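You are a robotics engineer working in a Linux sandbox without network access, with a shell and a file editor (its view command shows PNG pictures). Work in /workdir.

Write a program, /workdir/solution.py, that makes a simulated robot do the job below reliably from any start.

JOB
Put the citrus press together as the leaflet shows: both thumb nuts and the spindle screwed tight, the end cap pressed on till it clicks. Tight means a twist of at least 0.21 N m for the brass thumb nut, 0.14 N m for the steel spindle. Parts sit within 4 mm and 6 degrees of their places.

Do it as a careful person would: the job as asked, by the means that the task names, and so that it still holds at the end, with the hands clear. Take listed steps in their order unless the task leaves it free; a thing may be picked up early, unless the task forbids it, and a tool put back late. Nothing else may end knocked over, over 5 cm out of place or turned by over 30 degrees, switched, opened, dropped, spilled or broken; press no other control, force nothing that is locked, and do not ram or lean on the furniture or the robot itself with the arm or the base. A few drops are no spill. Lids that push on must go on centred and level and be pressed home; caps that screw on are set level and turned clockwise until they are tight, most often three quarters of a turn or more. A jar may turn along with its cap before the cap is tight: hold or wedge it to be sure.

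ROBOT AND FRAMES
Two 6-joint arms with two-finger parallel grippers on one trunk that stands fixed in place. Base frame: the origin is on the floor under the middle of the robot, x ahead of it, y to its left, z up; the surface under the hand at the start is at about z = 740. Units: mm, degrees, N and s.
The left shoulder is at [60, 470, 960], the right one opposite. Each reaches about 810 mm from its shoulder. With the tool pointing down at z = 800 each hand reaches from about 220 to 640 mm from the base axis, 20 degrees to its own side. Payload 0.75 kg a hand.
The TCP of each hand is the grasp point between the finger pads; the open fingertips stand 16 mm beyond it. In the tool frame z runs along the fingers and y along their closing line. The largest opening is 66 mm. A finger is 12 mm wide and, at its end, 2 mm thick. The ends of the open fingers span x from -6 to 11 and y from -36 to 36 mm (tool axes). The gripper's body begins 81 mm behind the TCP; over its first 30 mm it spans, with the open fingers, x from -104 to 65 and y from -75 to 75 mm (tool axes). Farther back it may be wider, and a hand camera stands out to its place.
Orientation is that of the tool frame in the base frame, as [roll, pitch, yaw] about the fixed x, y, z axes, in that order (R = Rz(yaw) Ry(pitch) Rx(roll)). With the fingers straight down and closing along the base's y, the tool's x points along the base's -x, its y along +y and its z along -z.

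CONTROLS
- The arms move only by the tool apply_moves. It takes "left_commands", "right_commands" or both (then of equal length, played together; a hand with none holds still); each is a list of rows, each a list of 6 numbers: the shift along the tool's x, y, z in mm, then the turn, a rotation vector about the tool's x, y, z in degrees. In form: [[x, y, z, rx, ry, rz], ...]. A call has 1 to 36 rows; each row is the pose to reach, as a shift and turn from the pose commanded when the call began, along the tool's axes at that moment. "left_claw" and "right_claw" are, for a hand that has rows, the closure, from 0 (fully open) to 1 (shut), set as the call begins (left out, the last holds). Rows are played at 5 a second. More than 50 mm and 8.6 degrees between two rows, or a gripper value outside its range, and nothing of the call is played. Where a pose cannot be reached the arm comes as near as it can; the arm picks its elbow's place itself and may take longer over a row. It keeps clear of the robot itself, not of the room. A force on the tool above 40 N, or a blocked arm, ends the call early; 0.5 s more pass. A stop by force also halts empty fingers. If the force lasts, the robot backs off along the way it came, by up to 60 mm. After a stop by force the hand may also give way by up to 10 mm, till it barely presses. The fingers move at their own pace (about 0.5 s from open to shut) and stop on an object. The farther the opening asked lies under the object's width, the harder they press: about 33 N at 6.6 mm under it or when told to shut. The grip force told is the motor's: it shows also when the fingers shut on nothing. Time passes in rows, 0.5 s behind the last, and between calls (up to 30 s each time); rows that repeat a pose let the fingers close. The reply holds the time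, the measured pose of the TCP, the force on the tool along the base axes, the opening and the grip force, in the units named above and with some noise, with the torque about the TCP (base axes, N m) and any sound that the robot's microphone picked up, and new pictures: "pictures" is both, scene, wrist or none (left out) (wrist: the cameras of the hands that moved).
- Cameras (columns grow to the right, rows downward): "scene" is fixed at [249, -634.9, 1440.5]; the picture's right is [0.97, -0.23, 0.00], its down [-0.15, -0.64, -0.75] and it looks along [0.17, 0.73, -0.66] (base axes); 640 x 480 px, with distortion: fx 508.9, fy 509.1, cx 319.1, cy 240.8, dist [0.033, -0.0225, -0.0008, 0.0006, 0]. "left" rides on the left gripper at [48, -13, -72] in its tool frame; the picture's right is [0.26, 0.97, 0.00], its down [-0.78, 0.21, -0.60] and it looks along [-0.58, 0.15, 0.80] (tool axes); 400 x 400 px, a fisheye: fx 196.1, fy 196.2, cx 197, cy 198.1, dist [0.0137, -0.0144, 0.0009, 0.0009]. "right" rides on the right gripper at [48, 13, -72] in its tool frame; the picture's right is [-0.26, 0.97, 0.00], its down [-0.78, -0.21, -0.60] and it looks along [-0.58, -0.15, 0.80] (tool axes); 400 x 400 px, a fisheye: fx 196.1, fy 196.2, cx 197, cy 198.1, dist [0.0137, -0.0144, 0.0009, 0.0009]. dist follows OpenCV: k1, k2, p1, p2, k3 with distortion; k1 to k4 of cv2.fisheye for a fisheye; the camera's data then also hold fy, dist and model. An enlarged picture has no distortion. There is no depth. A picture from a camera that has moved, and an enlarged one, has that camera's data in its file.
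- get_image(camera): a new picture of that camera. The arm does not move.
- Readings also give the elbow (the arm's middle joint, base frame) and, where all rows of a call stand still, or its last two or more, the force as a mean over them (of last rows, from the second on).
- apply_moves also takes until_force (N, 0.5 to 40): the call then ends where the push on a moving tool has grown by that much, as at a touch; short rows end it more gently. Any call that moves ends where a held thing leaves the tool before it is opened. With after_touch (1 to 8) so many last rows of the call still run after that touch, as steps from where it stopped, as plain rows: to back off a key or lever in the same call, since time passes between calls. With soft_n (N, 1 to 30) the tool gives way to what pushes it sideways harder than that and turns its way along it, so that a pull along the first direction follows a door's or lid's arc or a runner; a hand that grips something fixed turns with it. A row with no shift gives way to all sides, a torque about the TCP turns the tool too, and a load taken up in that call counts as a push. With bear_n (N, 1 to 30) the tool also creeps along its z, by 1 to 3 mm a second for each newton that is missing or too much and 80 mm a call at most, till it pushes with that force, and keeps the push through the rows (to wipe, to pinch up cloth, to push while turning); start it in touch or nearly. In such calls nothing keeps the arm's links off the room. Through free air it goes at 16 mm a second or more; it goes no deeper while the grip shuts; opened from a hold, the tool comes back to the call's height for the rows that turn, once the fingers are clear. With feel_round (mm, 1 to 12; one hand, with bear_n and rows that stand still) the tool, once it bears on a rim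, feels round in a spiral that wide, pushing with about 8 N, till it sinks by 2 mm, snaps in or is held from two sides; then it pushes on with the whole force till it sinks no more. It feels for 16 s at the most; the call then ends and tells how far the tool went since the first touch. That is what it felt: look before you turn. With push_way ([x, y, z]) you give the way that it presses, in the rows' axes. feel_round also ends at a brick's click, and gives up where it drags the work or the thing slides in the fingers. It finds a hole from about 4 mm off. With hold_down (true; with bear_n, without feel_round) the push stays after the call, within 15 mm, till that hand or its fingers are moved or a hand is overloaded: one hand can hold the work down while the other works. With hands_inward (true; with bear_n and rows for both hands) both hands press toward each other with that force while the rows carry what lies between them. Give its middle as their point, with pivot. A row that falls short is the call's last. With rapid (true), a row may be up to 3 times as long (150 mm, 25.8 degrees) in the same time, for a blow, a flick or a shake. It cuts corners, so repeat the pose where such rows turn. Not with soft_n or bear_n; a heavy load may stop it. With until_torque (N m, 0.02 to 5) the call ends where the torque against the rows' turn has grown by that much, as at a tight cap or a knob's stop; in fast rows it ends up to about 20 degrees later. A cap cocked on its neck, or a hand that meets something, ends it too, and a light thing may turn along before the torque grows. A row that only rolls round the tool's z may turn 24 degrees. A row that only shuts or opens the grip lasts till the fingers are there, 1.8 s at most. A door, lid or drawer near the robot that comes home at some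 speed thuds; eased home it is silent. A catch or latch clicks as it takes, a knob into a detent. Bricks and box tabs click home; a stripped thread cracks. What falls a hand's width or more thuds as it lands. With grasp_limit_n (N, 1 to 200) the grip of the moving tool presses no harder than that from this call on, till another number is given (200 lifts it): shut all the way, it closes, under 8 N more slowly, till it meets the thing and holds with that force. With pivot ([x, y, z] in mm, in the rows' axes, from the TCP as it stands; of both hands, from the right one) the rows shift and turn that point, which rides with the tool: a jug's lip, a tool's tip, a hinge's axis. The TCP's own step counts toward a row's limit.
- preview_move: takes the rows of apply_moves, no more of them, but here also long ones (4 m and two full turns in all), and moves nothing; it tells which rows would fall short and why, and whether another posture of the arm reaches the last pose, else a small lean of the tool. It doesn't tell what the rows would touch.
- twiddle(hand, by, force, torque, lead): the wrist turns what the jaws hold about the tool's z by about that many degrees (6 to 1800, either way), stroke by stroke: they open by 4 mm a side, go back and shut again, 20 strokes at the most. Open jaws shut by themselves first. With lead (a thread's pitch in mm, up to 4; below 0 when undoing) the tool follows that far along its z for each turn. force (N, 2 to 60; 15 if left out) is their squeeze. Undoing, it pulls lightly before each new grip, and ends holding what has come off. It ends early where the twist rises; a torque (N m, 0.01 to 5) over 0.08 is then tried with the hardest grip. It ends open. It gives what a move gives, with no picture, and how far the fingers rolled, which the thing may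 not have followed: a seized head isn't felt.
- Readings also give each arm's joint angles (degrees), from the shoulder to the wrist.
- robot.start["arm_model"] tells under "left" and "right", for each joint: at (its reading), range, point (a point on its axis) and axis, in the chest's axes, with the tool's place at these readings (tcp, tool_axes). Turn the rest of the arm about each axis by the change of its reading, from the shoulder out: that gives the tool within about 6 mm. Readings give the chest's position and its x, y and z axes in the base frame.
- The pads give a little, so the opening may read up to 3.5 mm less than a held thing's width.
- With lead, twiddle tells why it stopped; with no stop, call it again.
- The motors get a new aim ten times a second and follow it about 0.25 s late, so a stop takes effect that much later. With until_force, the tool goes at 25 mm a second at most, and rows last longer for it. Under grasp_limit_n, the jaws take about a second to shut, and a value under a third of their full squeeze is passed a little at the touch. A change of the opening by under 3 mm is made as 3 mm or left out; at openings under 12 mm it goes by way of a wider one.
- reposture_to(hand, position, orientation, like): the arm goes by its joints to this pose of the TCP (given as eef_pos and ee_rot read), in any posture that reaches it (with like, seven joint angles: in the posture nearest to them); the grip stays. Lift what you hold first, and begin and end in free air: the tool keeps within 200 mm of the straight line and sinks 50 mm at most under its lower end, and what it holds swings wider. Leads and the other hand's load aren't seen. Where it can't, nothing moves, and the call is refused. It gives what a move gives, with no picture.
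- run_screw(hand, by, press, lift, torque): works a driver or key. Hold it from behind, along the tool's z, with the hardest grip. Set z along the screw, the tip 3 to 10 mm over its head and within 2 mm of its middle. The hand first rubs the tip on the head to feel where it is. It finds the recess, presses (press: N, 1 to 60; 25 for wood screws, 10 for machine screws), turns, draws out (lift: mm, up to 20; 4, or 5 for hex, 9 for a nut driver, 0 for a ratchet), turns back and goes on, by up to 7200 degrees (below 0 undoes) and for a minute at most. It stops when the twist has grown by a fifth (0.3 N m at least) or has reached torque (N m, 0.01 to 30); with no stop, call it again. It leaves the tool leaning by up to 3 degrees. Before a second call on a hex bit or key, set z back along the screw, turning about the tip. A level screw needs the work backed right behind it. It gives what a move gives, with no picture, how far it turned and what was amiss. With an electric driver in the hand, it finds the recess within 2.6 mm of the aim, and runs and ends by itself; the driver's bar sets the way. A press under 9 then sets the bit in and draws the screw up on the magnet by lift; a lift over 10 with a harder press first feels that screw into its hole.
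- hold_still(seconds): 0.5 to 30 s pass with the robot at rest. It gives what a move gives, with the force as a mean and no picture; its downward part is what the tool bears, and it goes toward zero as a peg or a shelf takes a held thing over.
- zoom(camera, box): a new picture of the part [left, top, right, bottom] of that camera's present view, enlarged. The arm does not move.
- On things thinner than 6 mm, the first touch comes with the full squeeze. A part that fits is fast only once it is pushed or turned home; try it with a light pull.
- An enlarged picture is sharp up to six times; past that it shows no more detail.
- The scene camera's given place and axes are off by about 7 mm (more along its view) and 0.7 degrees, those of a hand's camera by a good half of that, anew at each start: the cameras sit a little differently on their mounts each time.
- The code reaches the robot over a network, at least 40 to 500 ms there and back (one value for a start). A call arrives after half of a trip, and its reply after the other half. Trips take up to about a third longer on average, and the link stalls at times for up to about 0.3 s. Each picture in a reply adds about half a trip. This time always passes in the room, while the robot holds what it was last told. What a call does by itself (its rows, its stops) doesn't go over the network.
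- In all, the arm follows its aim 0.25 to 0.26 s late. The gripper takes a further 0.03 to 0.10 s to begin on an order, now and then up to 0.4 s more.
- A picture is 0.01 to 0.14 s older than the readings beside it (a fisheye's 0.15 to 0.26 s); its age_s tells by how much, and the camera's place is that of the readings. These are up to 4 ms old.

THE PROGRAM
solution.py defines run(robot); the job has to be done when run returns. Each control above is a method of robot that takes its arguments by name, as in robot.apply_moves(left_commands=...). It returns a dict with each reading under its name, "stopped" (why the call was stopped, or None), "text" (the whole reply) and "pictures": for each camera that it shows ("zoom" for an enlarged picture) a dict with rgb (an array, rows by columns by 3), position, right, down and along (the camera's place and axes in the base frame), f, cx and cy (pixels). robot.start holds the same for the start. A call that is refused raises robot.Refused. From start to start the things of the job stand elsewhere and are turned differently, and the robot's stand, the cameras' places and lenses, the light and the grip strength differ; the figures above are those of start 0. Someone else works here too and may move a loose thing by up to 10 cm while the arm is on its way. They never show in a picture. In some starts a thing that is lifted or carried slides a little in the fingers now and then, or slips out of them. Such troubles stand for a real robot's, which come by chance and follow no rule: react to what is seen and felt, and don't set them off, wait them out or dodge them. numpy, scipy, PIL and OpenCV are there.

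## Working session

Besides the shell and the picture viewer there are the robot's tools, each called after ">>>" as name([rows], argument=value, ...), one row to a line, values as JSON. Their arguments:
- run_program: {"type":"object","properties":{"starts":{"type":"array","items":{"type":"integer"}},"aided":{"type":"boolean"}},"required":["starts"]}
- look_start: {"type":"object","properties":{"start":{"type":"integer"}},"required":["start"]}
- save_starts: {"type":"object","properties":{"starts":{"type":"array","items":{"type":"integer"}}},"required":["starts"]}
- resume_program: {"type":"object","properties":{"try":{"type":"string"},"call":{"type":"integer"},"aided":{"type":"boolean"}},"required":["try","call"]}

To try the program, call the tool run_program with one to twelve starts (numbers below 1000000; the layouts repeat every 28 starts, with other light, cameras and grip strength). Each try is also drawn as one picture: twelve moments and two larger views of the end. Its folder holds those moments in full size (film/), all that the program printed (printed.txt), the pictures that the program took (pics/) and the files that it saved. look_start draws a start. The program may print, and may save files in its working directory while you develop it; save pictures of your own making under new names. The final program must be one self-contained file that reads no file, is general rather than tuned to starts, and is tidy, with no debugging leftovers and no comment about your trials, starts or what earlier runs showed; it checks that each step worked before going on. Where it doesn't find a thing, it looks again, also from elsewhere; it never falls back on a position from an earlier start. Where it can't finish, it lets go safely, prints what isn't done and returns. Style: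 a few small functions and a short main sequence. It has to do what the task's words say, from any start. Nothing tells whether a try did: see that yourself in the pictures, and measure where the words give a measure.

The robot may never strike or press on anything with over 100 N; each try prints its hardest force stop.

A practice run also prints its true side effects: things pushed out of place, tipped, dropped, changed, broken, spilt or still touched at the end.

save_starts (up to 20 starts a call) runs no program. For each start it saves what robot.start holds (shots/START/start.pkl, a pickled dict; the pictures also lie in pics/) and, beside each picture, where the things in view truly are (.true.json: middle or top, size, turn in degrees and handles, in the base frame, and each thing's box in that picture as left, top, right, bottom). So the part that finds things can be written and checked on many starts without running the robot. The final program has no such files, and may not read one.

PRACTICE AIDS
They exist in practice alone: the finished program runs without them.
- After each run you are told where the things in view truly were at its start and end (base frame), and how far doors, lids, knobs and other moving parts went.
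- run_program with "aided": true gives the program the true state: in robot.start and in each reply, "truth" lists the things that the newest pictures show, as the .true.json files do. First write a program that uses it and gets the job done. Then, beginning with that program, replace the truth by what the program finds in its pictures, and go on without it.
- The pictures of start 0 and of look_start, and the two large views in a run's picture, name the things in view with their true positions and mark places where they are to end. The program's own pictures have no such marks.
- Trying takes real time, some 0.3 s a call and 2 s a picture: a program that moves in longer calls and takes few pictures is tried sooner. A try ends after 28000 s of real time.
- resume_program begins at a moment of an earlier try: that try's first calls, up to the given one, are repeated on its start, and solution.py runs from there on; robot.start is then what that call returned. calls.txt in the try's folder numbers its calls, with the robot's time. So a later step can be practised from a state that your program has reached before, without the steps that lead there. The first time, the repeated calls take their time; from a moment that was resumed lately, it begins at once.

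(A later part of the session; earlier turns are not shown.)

```bash
cd /workdir; cat src/g_arm.py src/h_search.py src/i_world.py src/j_ways.py
```

```text
# ---------------------------------------------------------------- the arms

STANCE_DOUBT = spread(1.1, 0.2)
SAG = 0.135  # a joint hangs this far below its command for each N m,
DRAG, DRAG_UNDER_LOAD = 0.1, 0.09  # and trails it by this much, and so much more for each N m


def read_pose(reply, name):
    turn = Rotation.from_euler("xyz", reply[name + "_ee_rot"], degrees=True).as_rotvec()
    return pose(reply[name + "_eef_pos"], np.degrees(turn))


class Arm:
    """One arm. Its pose and joints are the true ones, as far as these are known."""

    def __init__(self, world, name):
        self.world, self.name, self.side = world, name, SIDES[name]
        belief, start = world.belief, world.robot.start
        self.signs = np.array([-self.side, 1, 1, -self.side, 1, -self.side])
        self.offsets = belief.define(JointErrors(), spread(3, 3))
        self.give = belief.define(JointErrors(), spread((0, 0.08, 0.08), 0))
        self.given_mount = inv(read_pose(start, name)) @ camera_pose(start["pictures"][name])
        self.mount = belief.define(Node(self.given_mount), spread(3, 0.4))
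        self.wood = wood_tint([start["pictures"][name]["rgb"]])
        self.stances, self.held, self.hold, self.way_out = [], None, None, None
        self.read(start)
        self.lags, self.unsure = np.zeros((2, 6)), True
        self.command = self.commands_for(self.joints).mean(0)

    @property
    def other(self):
        return next(arm for arm in self.world.arms if arm is not self)

    @property
    def pose(self):
        return self.stances[-1].pose

    @property
    def joints(self):
        return self.stances[-1].joints

    @property
    def reading(self):
        return self.stances[-1].reading

    def slopes(self):
        return self.stances[-1].slopes()

    def read(self, reply):
        self.gap = reply[self.name + "_finger_gap"]
        self.stand(np.delete(reply[self.name + "_joint angles"], 2) * self.signs, read_pose(reply, self.name))

    def stand(self, reading, read):
        """Starts a new stance where the tool has moved. Its error is like the last one's if that is near."""
        J = jacobian(self.side, reading) * np.repeat([1, 3], 3)[:, None]
        miss = twist(tool_at(self.side, reading), read) * np.repeat([1, 3], 3)
        reading = reading + np.linalg.solve(J.T @ J + 0.5 * np.eye(6), J.T @ miss)
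        change = abs(reading - self.reading).max() if self.stances else np.inf
        if change > 0.02:
            kept, stance = np.exp(-change / 25), Stance(self, reading)
            slopes = {last: kept * np.eye(6) for last in self.stances[-1:]}
            for last in slopes:
                stance.correct(kept * twist(np.eye(4), last.local))
            self.stances.append(self.world.belief.define(stance, (1 - kept ** 2) * STANCE_DOUBT, slopes))
            for old in self.stances[:-1]:
                if not old.looked or old in self.stances[:-10]:
                    self.stances.remove(old)
                    self.world.belief.forget(old)

    def commands_for(self, q):
        """The commands that should bring the joints to q from above and from below."""
        weight = weight_on_joints(q)
        drag = np.outer((-1, 1), DRAG + DRAG_UNDER_LOAD * abs(weight))
        return q - self.offsets.value - (self.give.value + SAG) * weight + drag + self.lags

    def act(self, control, command=None, **arguments):
        """Calls a control that leaves this command standing; without one it has to be guessed."""
        reply = self.world.call(control, **arguments)
        short = re.search(r"short by ([\d.]+) mm", reply["text"])
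        if command is None or reply["stopped"] or short:
            self.unsure, command = True, self.commands_for(self.joints).mean(0)
        self.command = command
        for arm in self.world.arms if "now the measured one" in (reply["stopped"] or "") else ():
            arm.unsure, arm.command = True, arm.reading
        if short and float(short[1]) > 8:
            raise FellShort(f"the {self.name} arm fell short")
        return reply

    def jump(self, command):
        """In free air: has the robot take the joints to a command near by."""
        T, like = tool_at(self.side, command), np.insert(command * self.signs, 2, 0)
        turn = Rotation.from_matrix(T[:3, :3]).as_euler("xyz", degrees=True)
        reply = self.act("reposture_to", command, hand=self.name, position=T[:3, 3].tolist(),
                         orientation=turn.tolist(), like=like.tolist())
        if reply["stopped"]:
            raise Trouble(reply["stopped"])
        self.unsure = False

    def play(self, commands, **options):
        """Plays commanded joint angles as rows."""
        start, rows, commands = tool_at(self.side, self.command), [], sweep(self.side, [self.command] + commands, 1.25)
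        for k, q in enumerate(commands, 1):
            rows.append(twist(start, tool_at(self.side, q)).tolist())
            if k == len(commands) or len(rows) == 36 or norm(rows[-1][3:]) > 90:
                if why := self.act("apply_moves", q, **{self.name + "_commands": rows}, **options)["stopped"]:
                    raise Trouble(why)
                start, rows = tool_at(self.side, self.command), []

    def let_slide(self, rows):
        """Allows for how the held thing may slide between the pads, and roll on them, in so many rows."""
        sliding = about_point(spread((0.3, 0.05, 0.3), (0.1, 0.7, 0.1)), inv(self.held.local) @ PAD)
        self.world.belief.loosen(self.held, rows * (sliding + spread(0, (0, 0, 0.4))))

    def follow(self, path, touching=False, **options):
        """Moves through these joint angles. In free air it learns from what it falls short."""
        low, high = self.commands_for(self.joints)
        rising, commands = ramp(self.command, low, np.maximum(high, low + 0.05)), []
        for before, q in itertools.pairwise([self.joints] + path):
            low, high = self.commands_for(q)
            rising = np.clip(rising + 12 * (q - before) / np.maximum(high - low, 0.2), 0, 1)
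            commands.append(low + rising * (high - low))
        if self.held:
            self.let_slide(min(len(path), 16))
        self.play(commands + commands[-1:], **options)
        if abs(path[-1] - self.joints).max() > 20:
            self.act("hold_still", seconds=0.5)
            raise Trouble(f"the {self.name} arm went another way")
        if self.unsure and not touching:
            self.command = self.command + self.joints - path[-1]
        elif not touching:
            self.lags = np.clip(self.lags + 0.25 * (path[-1] - self.joints) * [rising < 0.03, rising > 0.97], -0.6, 0.6)

    def go(self, *poses, step=20, touching=False, **options):
        """Moves the tool in straight lines through these poses."""
        path = [self.joints]
        for T in poses:
            leg = straight(self.side, path[-1], T @ inv(self.stances[-1].local), step)
            if leg is None:
                raise Trouble(f"the {self.name} arm cannot go there in a straight line")
            path += leg
        self.follow(path[1:], touching, **options)

    def fly(self, path):
        """Follows a path through free air, and has the robot confirm the command at its end.
        Rows may get stuck where the wrist is straight; a jump gets past that."""
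        try:
            self.follow(path)
        except FellShort:
            beyond = [q for q in path if q[4] * np.sign(path[-1][4]) > 12]
            if abs(self.reading[4]) > 6 or path[0][4] * path[-1][4] > 0 or not beyond:
                raise
            self.jump(self.commands_for(beyond[0]).mean(0))
            self.follow(beyond)
        with contextlib.suppress(Refusal):
            self.jump(self.command)

    def open(self, gap):
        self.play([self.command] * 3, **{self.name + "_claw": 1 - min(gap, OPEN) / OPEN})

    def zoom(self, points):
        """A view of these points; None if they lie outside the camera's picture."""
        whole = self.world.robot.start["pictures"][self.name]
        size = np.array(np.shape(whole["rgb"])[1::-1])
        pixels = whole_view_pixels(whole, carry(inv(Camera(self).pose), points))
        low, high = np.clip(pixels.min(0), 0, size), np.clip(pixels.max(0), 0, size)
        if min(high - low) < 8:
            return None
        half = size * np.clip(max((high - low) / size), 1 / 6, 0.6) / 2
        middle = np.clip((low + high) / 2, half + 10, size - half - 10)
        reply = self.world.robot.zoom(camera=self.name, box=[int(v) for v in (*(middle - half), *(middle + half))])
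        picture = reply["pictures"]["zoom"]
        self.stand(self.reading, camera_pose(picture) @ inv(self.given_mount))
        return View(picture, self)


# ---------------------------------------------------------------- searching the table

CELL = 3.0
WHOLE_TABLE = np.array([[200.0, -560.0], [800.0, 560.0]])


def colour_map(outlooks, colour, area, height):
    """Seen from above: how much each cell of the area has that colour at that height."""
    size, total = np.ceil(np.ptp(area, axis=0) / CELL).astype(int)[::-1], np.float32([0, 0.1])
    cells = np.array([[0, CELL, area[0, 0]], [CELL, 0, area[0, 1]], [0, 0, TABLE + height], [0, 0, 1]])
    for view, weight in outlooks.items():
        lens = np.array([[view.focal, 0, view.centre[0], 0], [0, view.focal, view.centre[1], 0], [0, 0, 2, 0]])
        total = total + cv2.warpPerspective(np.dstack([view.colour(colour) * weight, weight]),
                                            lens @ inv(view.camera.pose) @ cells, size,
                                            flags=cv2.INTER_LINEAR | cv2.WARP_INVERSE_MAP)
    return total[..., 0] / total[..., 1]


def footprint(kind, T):
    """A filter that answers to the part's outline from above and against what lies round it."""
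    spots = np.round(carry(T, kind.skin)[:, :2] / CELL).astype(int)
    half = abs(spots).max() + 4
    inside = np.zeros((2 * half + 1, 2 * half + 1), np.float32)
    inside[tuple((spots + half).T)] = 1
    inside = cv2.morphologyEx(inside, cv2.MORPH_CLOSE, None)
    around = cv2.dilate(inside, None, iterations=3) - cv2.dilate(inside, None)
    return inside / inside.sum() - around / around.sum()


def yaws_of(kind, rest):
    return np.arange(0, kind.symmetry or (1 if abs(rest[2, 2]) > 0.99 else 360), 12 if kind.symmetry else 20)


def colour_hints(kind, rest, outlooks, area):
    """Likely places of a part by its colour alone: (strength, x and y, yaw)."""
    top = min(carry(rest, kind.solids[0].skin(10))[:, 2].max(), 60)
    evidence = colour_map(outlooks, kind.colour, area, top if kind.symmetry else 0.75 * top)
    if not kind.symmetry:
        wide = cv2.morphologyEx(cv2.morphologyEx(evidence, cv2.MORPH_CLOSE, np.ones((5, 5))), cv2.MORPH_OPEN, np.ones((25, 25)))
        evidence = np.maximum(evidence - cv2.dilate(wide, np.ones((5, 5))), 0)
    yaws = yaws_of(kind, rest)
    answers = np.array([cv2.filter2D(evidence, -1, footprint(kind, about("z", yaw) @ rest)) for yaw in yaws])
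    merit, hints = answers.max(0).ravel(), []
    places = grid(*[np.arange(n) for n in evidence.shape]) * CELL + area[0]
    while len(hints) < 4 + 2 * kind.count and merit.max() > max([0.06] + [0.3 * hint[0] for hint in hints]):
        k = merit.argmax()
        hints.append((merit[k], places[k], yaws[answers.reshape(len(yaws), -1)[:, k].argmax()]))
        merit[norm(places - places[k], axis=1) < 12 + kind.radius / 2] = 0
    return hints


def edge_vote(kind, T, views, others, lifts=(0,)):
    """Shifts a part about T to where the views show most of its edges: (merit, pose)."""
    steps = np.arange(-1, 1.01, 1.5 / (9 + kind.radius / 6)) * (9 + kind.radius / 6)
    offsets, middle = grid(steps, steps, lifts), carry(T, kind.bounds.middle)
    total, count = np.zeros((len(steps), len(steps), len(lifts))), 30
    for view in views:
        back = inv(view.camera.pose)
        edges = view.edges_of(kind, back @ T, others, gap=4 + kind.radius / 12)
        if len(edges):
            pixels, normals = view.trace(back @ T, edges)
            slid = view.project(carry(back, middle + offsets)) - view.project(carry(back, middle))
            votes = view.edginess(pixels + slid[:, None], normals).sum(1).reshape(total.shape)
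            total += (votes + maximum_filter(votes, (3, 3, 1))) / 2
            count += len(edges)
    return total.max() / count, shift(*offsets[total.argmax()]) @ T


def best_views(views, point, count):
    """Those views that show a point most directly and from nearest."""
    def rank(view):
        way = point - view.camera.pose[:3, 3]
        return norm(way) * (1 + angle(way, -UP) / 60) * (1 + 3 * ramp(view.off_middle(point), 0.35, 0.7))

    return sorted((view for view in views if view.off_middle(point) < 0.7 and view.visible(point[None], [])[0]), key=rank)[:count]


def clearance(points, kind, T):
    """How far points of the table are, at least, from the outline of a part at T."""
    return Hull(carry(T, kind.skin[::2])[:, :2]).beyond(points)


def vote_round(kind, rest, place, yaw, views, others, odd):
    """The best (merit, pose) near a hint, over the turns of the part and, if odd, over its heights."""
    def vote(place, yaw, lifts=(0,)):
        return (*edge_vote(kind, shift(*place, TABLE) @ about("z", yaw) @ rest, views, others, lifts), yaw)

    yaws = yaw + np.arange(0, kind.symmetry, 90) if kind.symmetry else yaws_of(kind, rest)
    if any(other.kind is RACK and clearance(place, RACK, other.pose) < 0 for other in others):
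        best = max((vote(place, yaw, np.arange(5, 36, 2.5) if len(yaws) == 1 else (35,)) for yaw in yaws), key=first)
    else:
        best = max((vote(place, yaw) for yaw in yaws), key=first)
        if odd and len(yaws) == 1:
            best = max((best[0] + 0.04, *best[1:]), vote(place, yaw, np.arange(5, 21, 2.5)), key=first)
    for step in (6, 3, 1.5) if len(yaws) > 1 else ():
        place, lift = carry(best[1], kind.bounds.middle)[:2], (best[1][2, 3] - rest[2, 3] - TABLE,)
        best = max(best, vote(place, best[2] - step, lift), vote(place, best[2] + step, lift), key=first)
    return best[:2]


def right_way_round(T, views):
    """The spindle's pose T, or its reverse if the darker end is not the threaded one."""
    lead = 0
    for view in views:
        ends = [view.project(carry(inv(view.camera.pose) @ T, grid((-2, 0, 2), (-2, 0, 2), range(z, z + 16, 2))))
                for z in (6, 48)]
        if view.shows(np.array(ends)).all():
            thread, stub = (view.image[tuple(pixels.astype(int).T[::-1])].mean() for pixels in ends)
            lead += np.log(stub / thread)
    return T if lead >= 0 else T @ shift(z=70.5) @ about("x", 180)


def support(views, kind, T, doubt, others):
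    """The share of a part's edges that the views show, were it at about T."""
    fits = [fit(view, kind, inv(view.camera.pose) @ T, doubt, others) for view in views]
    return np.mean([seen.found for seen in fits if seen] or [0])


def candidates(kinds, views, area, others, odd=False):
    """Where the views may show such parts: (merit, kind, pose), best first; a sure one has a merit
    over 1.2. With odd they may also have fallen over or lie on something."""
    solid = [other for other in others if other.kind is not RACK]
    outlooks, found = {view: view.uncovered(solid) for view in views}, []
    for kind in kinds:
        for rest in kind.rests[:None if odd else 1]:
            for strength, place, yaw in colour_hints(kind, rest, outlooks, area):
                near = best_views(views, np.r_[place, TABLE + 20], 5)
                around = [other for other in others if norm(other.middle[:2] - place) < 120 + other.kind.bounds.radius]
                merit, T = vote_round(kind, rest, place, yaw, near, around, odd)
                if merit > 0.15:
                    T = right_way_round(T, near[:3]) if kind is SPINDLE and T[2, 2] < 0.5 else T
                    merit += support(near[:4], kind, T, spread(2, 1), around)
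                    found.append((merit + 0.25 * min(strength, 0.6) - 0.05 * (T[2, 2] < -0.9), kind, T))
    return sorted(found, key=first, reverse=True)


def clashes(kind, T, others):
    """Whether a part at T would be partly inside one of the others."""
    def sunk(kind, T, other, other_T):
        return other.holds(carry(inv(other_T) @ T, kind.skin)).mean()

    return any(sunk(kind, T, other.kind, other.pose) > 0.15 or sunk(other.kind, other.pose, kind, T) > 0.15
               or norm(other.middle - carry(T, kind.bounds.middle)) < 14 for other in others)


# ---------------------------------------------------------------- looking

BALL = np.vstack([np.eye(3), -np.eye(3), unit(grid(*[[-1.0, 1.0]] * 3))])


class World:
    """The robot, the things on the table, and what is known of both."""

    def __init__(self, robot):
        self.robot, self.belief, self.things, self.base, self.rounds = robot, Belief(), [], None, 0
        self.table, self.tabletop = Node(shift(z=TABLE)), None
        self.heard, self.trying, self.failed = "", None, []
        self.arms = [Arm(self, name) for name in SIDES]

    def call(self, control, **arguments):
        try:
            reply = getattr(self.robot, control)(**arguments)
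        except self.robot.Refused as refusal:
            raise Refusal(f"{control} was refused: {refusal}") from refusal
        for arm in self.arms:
            arm.read(reply)
        self.heard += str(reply.get("heard", ""))
        return reply

    def settle(self, thing, T, mm=2.0, degrees=2.0):
        """Notes that a thing lies at about T."""
        flat = thing.kind.at_rest(T)
        T, noise = (T, spread(mm, 2 * degrees)) if flat is None else (flat, spread((mm, mm, 0.1), (0.05, 0.05, degrees)))
        thing.parent, thing.local = self.table, shift(z=-TABLE) @ T
        self.belief.define(thing, about_point(noise, inv(T) @ shift(*carry(T, thing.kind.bounds.middle))))
        if thing not in self.things:
            self.things.append(thing)

    def lose(self, thing):
        self.things.remove(thing)
        self.belief.forget(thing)

    def mistrust(self, thing):
        """Allows for a thing having been nudged on the table, or having slid in the fingers."""
        if thing.parent is self.table:
            self.settle(thing, thing.pose, 4, 5)
        elif thing.parent in self.arms:
            thing.parent.let_slide(400)
        else:
            self.belief.loosen(thing, spread(2, 3))

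    def loose(self):
        return [thing for thing in self.things if thing.parent is self.table and thing.kind not in (BASE, RACK)]

    def refine(self, view, thing, least=0.45, tries=2):
        """Corrects the belief by the thing's edges in this view. Tells whether they were found;
        None if too little of it shows to tell."""
        if view is None:
            return None
        expected, slopes = relative(view.camera, thing)
        others = [other for other in self.things if other is not thing]
        seen = fit(view, thing.kind, expected, 2 * self.belief.doubt(slopes) + spread(0.3, 0.3), others, tries)
        if seen is None or seen.found < least * thing.kind.crispness or seen.surprise > 5:
            return False if seen and seen.count > 70 else None
        self.belief.measure(view.camera, thing, seen.pose, seen.weight, seen.pull)
        return True

    def examine(self, arm, centre, radius, tries=2):
        """Looks at a spot and refines all that shows there: {thing: whether it was found}."""
        view = arm.zoom(centre + radius * BALL)
        near = [thing for thing in self.things
                if thing.kind.bounds.beyond(carry(inv(thing.pose), centre)) < 1.3 * radius]
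        return {thing: self.refine(view, thing, tries=tries) for thing in near}


# ---------------------------------------------------------------- ways through the room

MARGINS = [1, 1, 3, 3, 3, 2, 12, 12, 8, 3]  # for the arm's pieces, and for what it holds
LEAFLET = 680.0  # it stands behind the parts, and no nearer than this
COLUMN_SKINS = [solid.skin(5) for solid in BASE.solids[1:]]
MIDDLE = np.array([520.0, 20.0, 830.0])
POSTS = {"left": (330, 370, 1070), "right": (330, -210, 1070)}


class Room:
    """What one arm has to keep clear of just now; or with some things supposed at other poses, or gone."""

    def __init__(self, arm, supposed=()):
        self.arm, self.held = arm, None if arm.held in dict(supposed) else arm.held
        poses = {**{thing: thing.pose for thing in arm.world.things if thing is not arm.held}, **dict(supposed)}
        things = [(thing.kind, T) for thing, T in poses.items() if T is not None]
        self.clouds = [(carry(T, kind.skin), 0) for kind, T in things]
        self.clouds += [(carry(T, skin), 5) for kind, T in things if kind is BASE for skin in COLUMN_SKINS]
        self.clouds += [(carry(T, hull.skin), 25) for T, hull in arm_pieces(-arm.side, arm.other.joints, OPEN)]
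        self.middles = np.array([(cloud.min(0) + cloud.max(0)) / 2 for cloud, _ in self.clouds])
        self.radii = np.array([norm(np.ptp(cloud, axis=0)) / 2 + berth for cloud, berth in self.clouds])
        self.leaflet = max([LEAFLET] + [thing.middle[0] + thing.kind.radius + 10 for thing in arm.world.things])

    def gaps(self, q, opening):
        """What is left, beyond the margins, between each piece of the arm and all that is near it."""
        pieces, held, gaps = arm_pieces(self.arm.side, q, opening), self.held, []
        pieces += [(pieces[0][0] @ held.local, held.kind.bounds)] if held else []
        for (T, hull), margin in zip(pieces, MARGINS):
            corners, back = carry(T, hull.corners), inv(T)
            heights = corners[:, 2] - TABLE
            found = [heights.min(), self.leaflet - (corners[:, 0] - 0.45 * heights).max(),
                     PLATFORM.beyond(corners).min()]
            apart = norm(self.middles - carry(T, hull.middle), axis=1) - self.radii - hull.radius
            for cloud, berth in itertools.compress(self.clouds, apart < 30):
                found.append(hull.beyond(carry(back, cloud)).min() - berth)
            gaps += [gap - margin for gap in found]
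        return np.array(gaps)


def routes(start, end):
    """Ever more roundabout ways between two sets of joint angles."""
    yield [start, end]
    chance = np.random.default_rng(0)
    for lift in (10, 20, 35):
        raised = [q - [0, min(lift, q[1] + 90), 0, 0, 0, 0] for q in (start, end)]
        yield from ([start, *via, end] for via in (raised[:1], raised[1:], raised))
    for _ in range(30):
        via = (start + end) / 2 + chance.uniform(-1, 1, 6) * [35, 25, 25, 50, 40, 50] - [0, 20, 0, 0, 0, 0]
        yield [start, np.clip(via, JOINT_RANGE[0] + 15, JOINT_RANGE[1] - 15), end]


def travel(arm, goal):
    """Takes the arm through free air to these joint angles."""
    if abs(goal - arm.joints).max() < 2:
        arm.way_out = arm.pose
        return
    room = Room(arm)
    at_ends = min(room.gaps(q, arm.gap).min() for q in (arm.joints, goal))
    for least in (min(20, at_ends - 2), min(5, at_ends - 2)):
        for route in routes(arm.joints, goal):
            path = sweep(arm.side, route)
            if all(room.gaps(q, arm.gap).min() >= least for q in path):
                arm.way_out = None
                arm.fly(path)
                arm.way_out = arm.pose
                return
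    raise Trouble(f"no free way for the {arm.name} arm")


def facing(arm, place, target, spins=(0, 180), past=18):
    """The easiest joint angles that turn the camera on the target, with the hand at place and the
    fingers pointing so many degrees past it."""
    poses = [pointing(place, target, spin) @ about("y", past) for spin in spins]
    return max((q for T in poses for q in postures(arm.side, T)), key=lambda q: min(ease(q), 35) - 0.1 * norm(q[3:]))


def stand_by(arm):
    """Takes the arm to its post, from where it watches the press."""
    base = arm.world.base
    travel(arm, facing(arm, POSTS[arm.name], base.middle + 20 * UP if base else MIDDLE))


def attend(arm, height):
    """Takes the arm to its post, so that no finger hides the press at that height."""
    travel(arm, facing(arm, POSTS[arm.name], carry(arm.world.base.pose, (0, 0, height)), past=2))
```

```bash
cd /workdir; cat src/k_survey.py src/l_grasps.py src/m_skills.py src/n_tow.py
```

```text
# ---------------------------------------------------------------- getting to know the table

# Where the left hand looks from; the right hand's places are their mirror images.
OUTLOOKS = [((380, 120, 1090), -20, 5), ((540, 110, 1070), -35, 25), ((570, 330, 1090), -10, 15), ((340, 330, 1120), 0, 0)]
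BASE_LOOKS = [((330, 130, 1070), 80), ((380, 260, 1050), 170), ((450, 300, 1060), -70)]
TILE = 200


def tiles(arm, area):
    """Views of those squares of the area that lie well before the arm's camera."""
    counts = np.ceil(np.ptp(area, axis=0) / TILE).astype(int)
    half, views = np.ptp(area, axis=0) / counts / 2, []
    eye, ahead = Camera(arm).pose[:3, 3], Camera(arm).pose[:3, 2] + arm.pose[:3, 2]
    for middle in grid(*[np.linspace(a + h, b - h, n) for (a, b), h, n in zip(area.T, half, counts)], [TABLE]):
        if angle(middle - eye, ahead) < 40 and norm(middle - eye) < 580:
            views.append(arm.zoom(middle + grid(*[(-h - 15, h + 15) for h in half], (0, 50))))
    return [view for view in views if view]


def red_patches(views):
    """Rough poses for the base, or for the base turned by a quarter: those of the widest red patches."""
    red = np.uint8(colour_map({view: view.uncovered([]) for view in views}, "red", WHOLE_TABLE, 15) > 0.45)
    red = cv2.morphologyEx(cv2.morphologyEx(red, cv2.MORPH_CLOSE, np.ones((7, 7))), cv2.MORPH_OPEN, np.ones((11, 11)))
    outlines = sorted(cv2.findContours(red, cv2.RETR_EXTERNAL, cv2.CHAIN_APPROX_SIMPLE)[0], key=cv2.contourArea)
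    return [shift(*np.multiply(middle[::-1], CELL) + WHOLE_TABLE[0], TABLE) @ about("z", -turn)
            for middle, _, turn in map(cv2.minAreaRect, outlines[:-3:-1])]


def sight_base(view, T, others):
    """Fits the base near T, however far off it truly is along the line of sight."""
    for far, turn in itertools.product((1, 0.88, 1.13, 0.77), (0, 90)):
        expected, doubt = inv(view.camera.pose) @ T @ about("z", turn), spread(8, (3, 3, 6))
        expected[:3, 3] *= far
        doubt[:3, :3] += np.outer(*[0.05 * inv(expected)[:3, 3]] * 2)
        seen = fit(view, BASE, expected, doubt, others, 12)
        if seen and seen.found > 0.68 and seen.count > 250:
            return seen
    return None


def lock_on(arm):
    """Finds the base with a camera whose own pose may still be off by some degrees, and ties the two together."""
    world = arm.world
    for T in red_patches(tiles(arm, WHOLE_TABLE)):
        view = arm.zoom(carry(T, 1.15 * np.vstack(BASE.outlines)))
        if seen := view and sight_base(view, T, [thing for thing in world.things if thing.parent is world.base]):
            T = view.camera.pose @ seen.pose
            if world.base is None:
                world.base = Thing(BASE)
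                world.settle(world.base, shift(*T[:2, 3], TABLE) @ about("z", heading(T[:2, 0])), 100, 20)
            half_turn = about("z", 180 * (world.base.pose[:3, 0] @ T[:3, 0] < 0))
            weight = transfer(half_turn) @ seen.weight @ transfer(half_turn)
            world.belief.measure(view.camera, world.base, seen.pose @ half_turn, weight)
            return True
    return False


def sees_base(arm, tries):
    return arm.world.refine(arm.zoom(arm.world.base.middle + 140 * BALL), arm.world.base, 0.64, tries)


def find_base(world):
    """Looks with both cameras where the base is."""
    if not any([sees_base(arm, 30) for arm in world.arms]):
        world.settle(world.base, world.base.pose, 40, 20)
        if not any([lock_on(arm) or sees_base(arm, 60) for arm in world.arms]):
            raise Trouble("the base was not found")


def calibrate(arm):
    """Looks at the base from all round, which shows how far the arm's joints are off."""
    world, mirror, seen = arm.world, np.array([1, arm.side, 1]), int(lock_on(arm))
    for place, spin in BASE_LOOKS + [(np.add(place, (-30, -40, 20)), spin - 40) for place, spin in BASE_LOOKS]:
        travel(arm, facing(arm, place * mirror, world.base.middle if world.base else MIDDLE, [spin * arm.side]))
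        seen += seen and sees_base(arm, 20) or lock_on(arm)
        if seen == 4:
            return
    if seen < 2:
        raise Trouble("the base was not found")


def overview(arm):
    """Views of the arm's side of the table from above, from somewhat other places each time."""
    world, views = arm.world, []
    aside = about("z", 137 * world.rounds)[:3, 0] * 35 * bool(world.rounds)
    for place, yaw, tilt in OUTLOOKS:
        T = leaning((place + aside) * [1, arm.side, 1], yaw * arm.side, tilt)
        with contextlib.suppress(Trouble):
            travel(arm, postures(arm.side, T)[0])
        sees_base(arm, 4)
        views += tiles(arm, WHOLE_TABLE)
    arm.wood = wood_tint([view.image for view in views])
    stand_by(arm)
    return views


def missing(world):
    kinds = [thing.kind for thing in world.things]
    return [kind for kind in LOOSE for _ in range(kind.count - kinds.count(kind))]


def search(world, views, area):
    """Adds to the known things those missing ones that the views show in the area."""
    for odd, enough in ((False, 1.28), (True, 1.1), (True, 0.98)):
        for merit, kind, T in candidates(dict.fromkeys(missing(world)), views, area, world.things, odd):
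            if merit > enough and kind in missing(world) and not clashes(kind, T, world.things):
                thing = Thing(kind)
                world.settle(thing, T)
                for view in best_views(views, thing.middle, 3):
                    world.refine(view, thing)


def survey(world):
    for arm in world.arms:
        arm.follow(sweep(arm.side, [arm.joints, arm.joints - [0, 12, 0, 0, 0, 0]]))
    for arm in world.arms:
        stand_by(arm)
    views = []
    for arm in world.arms:
        calibrate(arm)
        views += overview(arm)
    search(world, views, WHOLE_TABLE)
    x, y, _ = np.transpose([thing.middle for thing in world.things])  # parts may overhang the table's edge
    world.tabletop = Hull(grid((x.min(), LEAFLET - 10), (y.min(), y.max())))


def look_round(world):
    """Checks that the loose things still are where they were, and searches for those that are not."""
    world.rounds += 1
    views = [view for arm in world.arms for view in overview(arm)]
    for thing in world.loose():
        world.settle(thing, thing.pose, 1, 1)
        if sum(bool(world.refine(view, thing, 0.5)) for view in best_views(views, thing.middle, 5)) < 2:
            world.lose(thing)
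    search(world, views, WHOLE_TABLE)


# ---------------------------------------------------------------- choosing a grasp

# A way to hold a part: its width there, how far down the fingers may reach, the tilts of the tool, how
# far from the middle, by how much more the tool tilts on its way out of the press, the tool's spins,
# and a cost for a poor view of the part.
Grip = namedtuple("Grip", "width low tilts off swing spins blind", defaults=[0, 0, (0, 180), 0])
GRIPS = {DISH: [Grip(58, 6.5, (0, 25, 35, 45)), Grip(58, 6.5, (45,), swing=30)],
         BEAKER: [Grip(56, 46, (0, 25, 35, 50, 60)), Grip(56, 46, (50,), swing=28)],
         SLEEVE: [Grip(22, 60, (0, 35, 55, 62))],
         BRACKET: [Grip(58, 1.5, (0, 10, 25, 35, 44))],
         CONE: [Grip(58, 21, (0, 25, 35, 45, 60))],
         SIEVE: [Grip(54, 8.5, (0, 25, 35, 45))],
         REAMER: [Grip(36, 9, (0, 25, 35, 45))],
         SPRING: [Grip(19.6, 36, (35, 55), spins=(0,)), Grip(19.6, 36, (0,), blind=2.2),
                  Grip(19.6, 36, (35, 55), spins=(180,), blind=1)],
         PLATE: [Grip(56, 1.5, (0, 25, 35, 44))],
         BRIDGE: [Grip(30, 2.5, (0, 25, 35, 44))],
         NUT: [Grip(29.4, 6, (0, 25, 38, 48))],
         SPINDLE: [Grip(26, 29, (0, 25, 40, 55, 70, 90, 125, 140)), Grip(15.5, 25.5, (90,), 12, spins=(90, -90))],
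         WHEEL: [Grip(54.8, 2, (0, 25, 35, 45))],
         CAP: [Grip(20, 2.5, (0, 25, 35, 48)), Grip(20, 6, (37,))],
         BASE: [Grip(9, 46, (66, 72), -22), Grip(9, 60, (66,), -22)]}
HOVER = 90

Visit = namedtuple("Visit", "cost frame above")
Move = namedtuple("Move", "cost thing arm hold pick place")


class Hold:
    """The tool's pose on a part."""

    def __init__(self, grip, tilt, spin):
        T = leaning((-grip.off, 0, 0), 0, tilt, spin) @ inv(PAD if tilt else shift(z=PAD[2, 3]))
        tips = np.vstack([finger(sign, grip.width).corners[:4] for sign in (1, -1)])
        self.pose = shift(z=grip.low - carry(T, tips)[:, 2].min()) @ T
        self.width, self.opening, self.tilt = grip.width, np.clip(grip.width + 16, 36, OPEN), tilt
        self.swing, self.cost = grip.swing, min(tilt, 60) / 30 + grip.off / 50 + grip.swing / 60 + grip.blind


HOLDS = {kind: [Hold(grip, tilt, spin) for grip in grips for tilt in grip.tilts for spin in grip.spins if tilt or not spin]
         for kind, grips in GRIPS.items()}


def turns_of(kind, T):
    """The frames that leave a part at T as it is."""
    start = 0 if kind.symmetry or abs(T[2, 2]) > 0.998 else heading(T[2])
    return [T @ about("z", start + turn) for turn in range(0, 360, kind.symmetry or 15)]


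def best_visit(room, frames, hold, rise):
    """Of the part's frames, the one on which the hand can best come straight down by rise."""
    side, error, options, best = room.arm.side, room.arm.joints - room.arm.command, [], None
    for frame in frames:
        T = frame @ hold.pose
        for q in postures(side, T) if T[2, 2] < -0.3 else ():
            top = shift(z=rise) @ T @ about("y", hold.swing * np.sign(T[2, 0]) * (rise > HOVER))
            path = ease(q - error) > 0 and straight(side, q, top, 25)
            worst = min(map(ease, np.array([q] + path) - error)) if path else 0
            if worst > 0.3:
                options.append((2 * ramp(worst, 30, 0) ** 2 + norm(q[3:]) / 300 + 3 * abs(T[2, 1]), frame, [q] + path))
    for cost, frame, path in sorted(options, key=first):
        if best and cost > best.cost:
            break
        crowding = 0
        for q in path:
            gaps = room.gaps(q, hold.opening)
            crowding = max(crowding, (ramp(gaps, 14, 0) ** 2).sum() + 100 * (gaps.min() < 0))
            if crowding > 100:
                break
        if crowding < 100 and (best is None or cost + crowding / 2 < best.cost):
            best = Visit(cost + crowding / 2, frame, path[-1])
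    return best


def visits(world, thing, T, supposed=()):
    """For a thing supposed at T: a function that gives an arm's best visit with a hold, or None."""
    room, frames = functools.cache(lambda arm: Room(arm, {**dict(supposed), thing: T})), turns_of(thing.kind, T)
    in_press = clearance(T[:2, 3], BASE, world.base.pose) < 0
    rise = max(TABLE + TIP + 25 - T[2, 3], 35) if in_press else HOVER
    return functools.cache(lambda arm, hold: best_visit(room(arm), frames, hold, rise))


def best_move(world, thing, picks, places):
    moves = [Move(hold.cost + pick.cost + place.cost + 0.7 * world.failed.count((arm, hold)), thing, arm, hold, pick, place)
             for arm in world.arms for hold in HOLDS[thing.kind]
             if (place := places(arm, hold)) and (pick := picks(arm, hold))]
    return min(moves, key=lambda move: move.cost, default=None)


def spots(world, thing, kept_free=(), lean=0):
    """Free poses for a thing on the table, outside the outlines to be kept free; the handiest first.
    With a lean it only touches the table, and tips over by itself when it is let go."""
    kind, axes = thing.kind, [np.arange(a, b, CELL) for a, b in WHOLE_TABLE.T]
    cells, places = grid(*axes), grid(np.arange(240, 690, 15.0), np.arange(-450, 460, 15.0))
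    room = np.min([clearance(cells, other.kind, other.pose) - 15 * (other.kind is BASE)
                   for other in world.things if other is not thing] + [hull.beyond(cells) for hull in kept_free], 0)
    room = np.where(world.tabletop.beyond(cells) < 0, room, 0).reshape(len(axes[0]), -1)
    reaches = [norm(places - shoulder(side)[:2], axis=1) for side in (1, np.sign(thing.middle[1] + 1e-6))]
    awkward, options = sum(ramp(far, 480, 780) ** 2 + ramp(far, 330, 200) for far in reaches), []
    rest = about("y", lean) @ kind.rests[kind is SPINDLE]
    rest = shift(z=-carry(rest, kind.skin)[:, 2].min()) @ rest
    for yaw in np.arange(0, kind.symmetry or 1, 15) if rest[2, 2] > 0.99 else np.arange(0, 360, 45):
        under = (places[:, None] + carry(about("z", yaw) @ rest, kind.skin[::5])[:, :2] - WHOLE_TABLE[0]) / CELL
        free = room[tuple(np.clip(under.round().astype(int), 0, np.subtract(room.shape, 1)).T)].min(0)
        merit = np.where(free > 12, ramp(free, 0, 60) - awkward, -np.inf)
        while np.isfinite(merit.max()):
            options.append((merit.max(), shift(*places[merit.argmax()], TABLE) @ about("z", yaw) @ rest))
            merit[norm(places - places[merit.argmax()], axis=1) < 40] = -np.inf
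    return [T for _, T in sorted(options, key=first, reverse=True)]


def move_aside(world, thing, free):
    """A move that takes a thing to one of the first of these spots, if there is one."""
    here = visits(world, thing, thing.pose)
    moves = (best_move(world, thing, here, visits(world, thing, spot)) for spot in itertools.islice(free, 40))
    return next(filter(None, moves), None) if best_move(world, thing, here, here) else None


def next_move(world, things, goal):
    """The move that takes one of the things to goal; else one to a spot from where it can get there;
    else one that makes room. Tells whether it is the first of these."""
    ends = [(thing, visits(world, thing, thing.pose), visits(world, thing, goal)) for thing in things]
    if direct := [move for end in ends if (move := best_move(world, *end))]:
        return min(direct, key=first), True
    relays = []
    for thing, here, there in ends:
        for spot in spots(world, thing)[:40] if best_move(world, thing, here, here) else ():
            between = visits(world, thing, spot)
            second = len(relays) < 3 and best_move(world, thing, between, there)
            if move := second and best_move(world, thing, here, between):
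                relays.append((move.cost + second.cost, move))
    if relays:
        return min(relays, key=first)[1], False
    thing, here, _ = ends[0]
    crowded = goal if best_move(world, thing, here, here) else thing.pose
    near = sorted(set(world.loose()) - {thing}, key=lambda other: norm(other.middle - crowded[:3, 3]))
    for k, other in enumerate(near[:5], 1):
        freed = visits(world, thing, crowded, dict.fromkeys(near[:k]))
        free = (T for T in spots(world, other) if norm((T - crowded)[:2, 3]) > 60 + norm(other.middle - crowded[:3, 3]))
        if move := best_move(world, thing, freed, freed) and move_aside(world, other, free):
            return move, False
    raise Trouble(f"the {thing.kind.name} cannot be got to its place")


# ---------------------------------------------------------------- taking and putting down

def raised(T, by):
    return shift(z=by) @ T


def steer(arm, T, within=1.0, step=20):
    """Brings the tool to T, with a few corrections if need be."""
    for tries in range(6):
        miss = norm(twist(arm.pose, T).reshape(2, 3), axis=1).max()
        if miss < within + 3 * (tries == 5):
            return
        arm.go(T, step=step)
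    raise Trouble(f"the {arm.name} hand stays {miss:.0f} mm off its aim")


def sees(arm, thing):
    """Looks for a thing, and if need be again, allowing for it having moved a little."""
    for tries in (2, 16):
        if arm.world.examine(arm, thing.middle, thing.kind.bounds.radius + 8 + tries, tries).get(thing):
            return True
        arm.world.mistrust(thing)
    return False


def confirm(arm, thing):
    if not sees(arm, thing):
        raise Trouble(f"the {thing.kind.name} is not where it was")


def shut(arm, thing, hold):
    arm.hold = hold
    arm.play([arm.command] * 4, grasp_limit_n=200, **{arm.name + "_claw": 1})
    if not -5 < arm.gap - hold.width < 2:
        raise Trouble(f"the fingers shut to {arm.gap} mm on the {thing.kind.name}")


def grasp(arm, thing, hold, aim):
    """Shuts the fingers on a thing, which centres it between them. Aim is the tool's intended pose on it."""
    off = twist(thing.pose @ aim, arm.pose) * [1, 0, 1, 0, 1, 0]
    shut(arm, thing, hold)
    arm.held, thing.parent, thing.local = thing, arm, inv(moved(aim, off))
    arm.world.belief.define(thing, about_point(spread((1, 0.3, 1), (1, 4, 1)), aim @ PAD))


def approach(arm, thing, hold, visit):
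    """Brings the open fingers down round a thing. Gives the tool's intended pose on it."""
    aim = inv(thing.pose) @ visit.frame @ hold.pose
    travel(arm, visit.above)
    arm.open(hold.opening)
    confirm(arm, thing)
    clear = carry(thing.pose, thing.kind.skin)[:, 2].max() + 26 - (thing.pose @ aim)[2, 3]
    clear = min(clear, arm.pose[2, 3] - (thing.pose @ aim)[2, 3])
    arm.way_out = raised(thing.pose @ aim, arm.pose[2, 3] - (thing.pose @ aim)[2, 3])
    arm.go(raised(thing.pose @ aim, clear))
    confirm(arm, thing)
    steer(arm, raised(thing.pose @ aim, clear), 2)
    steer(arm, thing.pose @ aim, 1.2, step=8)
    return aim


def lift_out(arm, first_rise=15):
    """Takes the hand straight up a little, then back the way that it came down."""
    arm.go(raised(arm.pose, first_rise), step=6)
    if arm.way_out is not None and arm.way_out[2, 3] > arm.pose[2, 3] + 5:
        arm.go(arm.way_out)


def pick(move):
    arm, thing = move.arm, move.thing
    arm.world.heard, arm.world.trying = "", (arm, move.hold)
    grasp(arm, thing, move.hold, approach(arm, thing, move.hold, move.pick))
    lift_out(arm)
    confirm(arm, thing)


def tool_for(arm, goal):
    """The tool pose that puts the held thing at goal, turned about its axis as it is now."""
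    turn, symmetry = heading((inv(goal) @ arm.held.pose)[:2, 0]), arm.held.kind.symmetry
    return goal @ about("z", round(turn / symmetry) * symmetry if symmetry else turn) @ inv(arm.held.local)


def offset(thing, goal):
    """How far the thing's underside is from goal: sideways at the worst end, in height, and its tilt."""
    T, reach = inv(goal) @ thing.pose, COLUMN * bool(thing.kind.symmetry)
    ends = carry(T, [(x * np.sign(T[0, 0]), 0, 0) for x in (-reach, reach)]) - [(-reach, 0, 0), (reach, 0, 0)]
    return norm(ends[:, :2], axis=1).max(), ends[:, 2].max(), angle(T[:3, 2], UP)


def watch(arm):
    """Looks with both cameras at the underside of the held thing, and at what lies round it."""
    world, thing = arm.world, arm.held
    ends, radius = ((-COLUMN, COLUMN), 32) if thing.kind.symmetry else ((0,), max(thing.kind.radius + 10, 30))
    for each in (arm, arm.other):
        found = [world.examine(each, carry(thing.pose, (x, 0, 5)), radius).get(thing) for x in ends]
        if False in found and True not in found and not sees(each, thing) and each is arm:
            raise Trouble(f"the {thing.kind.name} is not in the fingers as it was")


def align(arm, goal, within):
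    for _ in range(4):
        sideways, height, tilt = offset(arm.held, goal)
        if sideways < within and abs(height) < 2.5 and tilt < 1.5:
            return
        arm.go(tool_for(arm, goal), step=12)


def let_go(arm):
    """Opens the fingers and takes them out."""
    arm.held = None
    arm.open(arm.hold.opening)
    lift_out(arm, 25)


def put_down(arm, visit):
    """Carries the held thing to a spot on the table."""
    thing, spot = arm.held, visit.frame
    travel(arm, visit.above)
    sees(arm, thing)
    arm.go(tool_for(arm, raised(spot, 12)))
    sees(arm, thing)
    steer(arm, tool_for(arm, raised(spot, 6)), 2, step=8)
    arm.go(tool_for(arm, raised(spot, -3)), step=3, touching=True)
    arm.world.settle(thing, spot, 3, 3)
    let_go(arm)
    confirm(arm, thing)
    stand_by(arm)


def set_down(move):
    pick(move)
    put_down(move.arm, move.place)


# ---------------------------------------------------------------- bringing the base within reach
# The nuts and the spindle are turned with the left hand upright over them. Where the base stands
# too far off for that, the hand pulls it nearer by one column, and it trails behind.

STATION = np.array([380.0, 90.0])
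STRIDE, FARTHEST = 10, 45  # in mm, and in strides
STRIDES = 10  # in one pull; in longer ones the column creeps out of the fingers


def within_reach(T, spare=0):
    far = norm(carry(T, grid((-COLUMN, 0, COLUMN), [0], [0]))[:, :2] - shoulder(1)[:2], axis=1)
    return (far + spare < [535, 510, 535]).all()


def trailed(T, x, way):
    """The base's pose after a short pull on the column at x."""
    turn = np.degrees(x * way @ T[:3, 1] / (COLUMN ** 2 + 76 ** 2))
    return shift(*way) @ T @ shift(x) @ about("z", turn) @ shift(-x)


class Pull:
    """A straight pull on one column that brings the base within reach."""

    def __init__(self, world, x, way):
        self.world, self.x, self.way, self.trail = world, x, way, [world.base.pose]
        while not within_reach(self.trail[-1], 12) and len(self.trail) < FARTHEST:
            self.trail.append(trailed(self.trail[-1], x, STRIDE * way))
        self.outlines = [Hull(carry(T, BASE.outlines[0])[:, :2]) for T in self.trail]
        self.arm, self.hand, self.hold, self.visit = None, [], None, None

    def nearest(self, thing, T, strides=FARTHEST):
        """How near the base comes to a thing at T, less what is allowed for its straying."""
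        points = carry(T, thing.kind.skin[::3])[:, :2]
        gaps = [outline.beyond(points).min() for outline in self.outlines[:strides + 2]]
        return min(gap - min(10 + k, 22, gaps[0] - 3 + k / 2) for k, gap in enumerate(gaps))

    def cost(self):
        hit = [thing.kind for thing in self.world.things if thing.kind is not BASE and self.nearest(thing, thing.pose) < 0]
        overhang = self.world.tabletop.beyond(self.outlines[-1].corners).max()
        if RACK in hit or overhang > 40 or not within_reach(self.trail[-1]):
            return np.inf
        return sum(3 if kind.symmetry else 1 for kind in hit) + len(self.trail) / 20 + norm(self.trail[-1][:2, 3] - STATION) / 120

    def find_grasp(self, arm):
        """Chooses how this hand takes the column, were the loose things out of the way."""
        base, gone, self.arm = self.world.base, dict.fromkeys(self.world.loose()), arm
        frames = [base.pose @ shift(self.x) @ about("z", turn) for turn in range(0, 360, 15)]
        frames = [frame for frame in frames if angle(frame[:3, 0], -self.way) < (50 if arm.side > 0 else 120)]
        options = [(visit.cost + hold.cost, hold, visit) for hold in HOLDS[BASE]
                   if (visit := best_visit(Room(arm, gone), frames, hold, TIP - 15))]
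        for strides, (_, self.hold, self.visit) in itertools.product((FARTHEST, STRIDES), sorted(options, key=first)):
            T, trail = self.visit.frame @ self.hold.pose, self.trail[1:strides + 1]
            down = straight(arm.side, self.visit.above, T)
            along = down and straight(arm.side, down[-1], shift(*self.way * STRIDE * (len(trail) - 0.1)) @ T, STRIDE)
            if along and all(Room(arm, {**gone, base: T}).gaps(q, self.hold.opening).min() > 0 for q, T in zip(along, trail)):
                self.hand = down[-6:] + along
                return True
        return False

    def blocked_by(self, thing, T, strides=FARTHEST):
        room = Room(self.arm, {**dict.fromkeys(self.world.things), thing: T})
        return self.nearest(thing, T, strides) < 0 or any(
            room.gaps(q, self.hold.opening).min() < 3 for q in self.hand[:strides + 7])

    def cuts_off(self, thing, T):
        """Whether the base, at the end of its way, keeps both hands from a thing at T."""
        world = self.world
        there = visits(world, thing, T, {**dict.fromkeys(world.loose()), world.base: self.trail[-1]})
        return not any(there(arm, hold) for arm in world.arms for hold in HOLDS[thing.kind])

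    def set_aside(self, thing, strides=FARTHEST):
        """A move that takes a thing out of the way of so many strides, if there is one."""
        free = (T for T in spots(self.world, thing, self.outlines[:strides + 2:3])
                if not self.blocked_by(thing, T, strides) and not self.cuts_off(thing, T))
        return move_aside(self.world, thing, free)

    def clearing(self):
        """The move that has to come before the pull, if any; and whether things are left that block
        its first strides, or that it cuts off."""
        things = sorted(self.world.loose(), key=lambda thing: (not thing.kind.symmetry, -thing.middle[2]))
        blockers = [thing for thing in things if self.blocked_by(thing, thing.pose)]
        urgent = [thing for thing in blockers if self.blocked_by(thing, thing.pose, STRIDES)]
        rescues = [self.set_aside(thing) for thing in things if thing not in blockers and self.cuts_off(thing, thing.pose)]
        moves = itertools.chain(map(self.set_aside, blockers), (self.set_aside(thing, STRIDES) for thing in urgent), rescues)
        move = next(filter(None, moves), None)
        return move, urgent and not move, not all(rescues)


def choose_pull(world):
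    """The best pull, and the move that has to come before it, if any."""
    home = heading(shoulder(1) - world.base.middle)
    pulls = [Pull(world, x, about("z", home + turn)[:3, 0]) for x in (-COLUMN, COLUMN) for turn in range(-40, 66, 7)]
    pulls, makeshift = sorted(((pull.cost(), pull) for pull in pulls), key=first), None
    for arm, (cost, pull) in itertools.product(world.arms, pulls):
        if cost < np.inf and pull.find_grasp(arm):
            move, blocked, cuts_off = pull.clearing()
            if not blocked and not cuts_off:
                return pull, move
            makeshift = makeshift or not blocked and (copy.copy(pull), move)
    if not makeshift:
        raise Trouble("the base cannot be pulled within reach")
    return makeshift


def strain(arm, T):
    """Commands the tool to T from the command that stands, whatever holds it back."""
    goal = arm.commands_for(min(postures(arm.side, T), key=lambda q: norm(q - arm.joints))).mean(0)
    arm.play(sweep(arm.side, [arm.command, (arm.command + goal) / 2, goal]))


def tow(pull):
    """Pulls the base some way, and looks where it has got to."""
    world, arm = pull.world, pull.arm
    base, T, strides = world.base, world.base.pose, min(len(pull.trail) - 1, STRIDES)
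    approach(arm, base, pull.hold, pull.visit)
    shut(arm, base, pull.hold)
    start, lead, out = arm.pose, 5 * pull.way, arm.way_out
    try:
        for far in STRIDE * np.minimum(np.arange(1.5, strides + 4, 1.5), strides + 0.5):
            before, aim = arm.pose, shift(*pull.way * far) @ start
            strain(arm, shift(*lead) @ aim)
            lead = np.clip(lead + (aim - arm.pose)[:3, 3] * [0.7, 0.7, 0], -70, 70)
            T = trailed(T, pull.x, (arm.pose - before)[:3, 3] * [0.88, 0.88, 0])
            arm.way_out = shift(*(arm.pose - start)[:2, 3]) @ out
        strain(arm, arm.pose)
    finally:
        world.settle(base, T, 6, 8)
    let_go(arm)
    stand_by(arm)
    find_base(world)


def bring_base_near(world):
    for _ in range(24):
        if within_reach(world.base.pose):
            return
        pull, move = choose_pull(world)
        if move:
            set_down(move)
        else:
            tow(pull)
    raise Trouble("the base did not come within reach")
```

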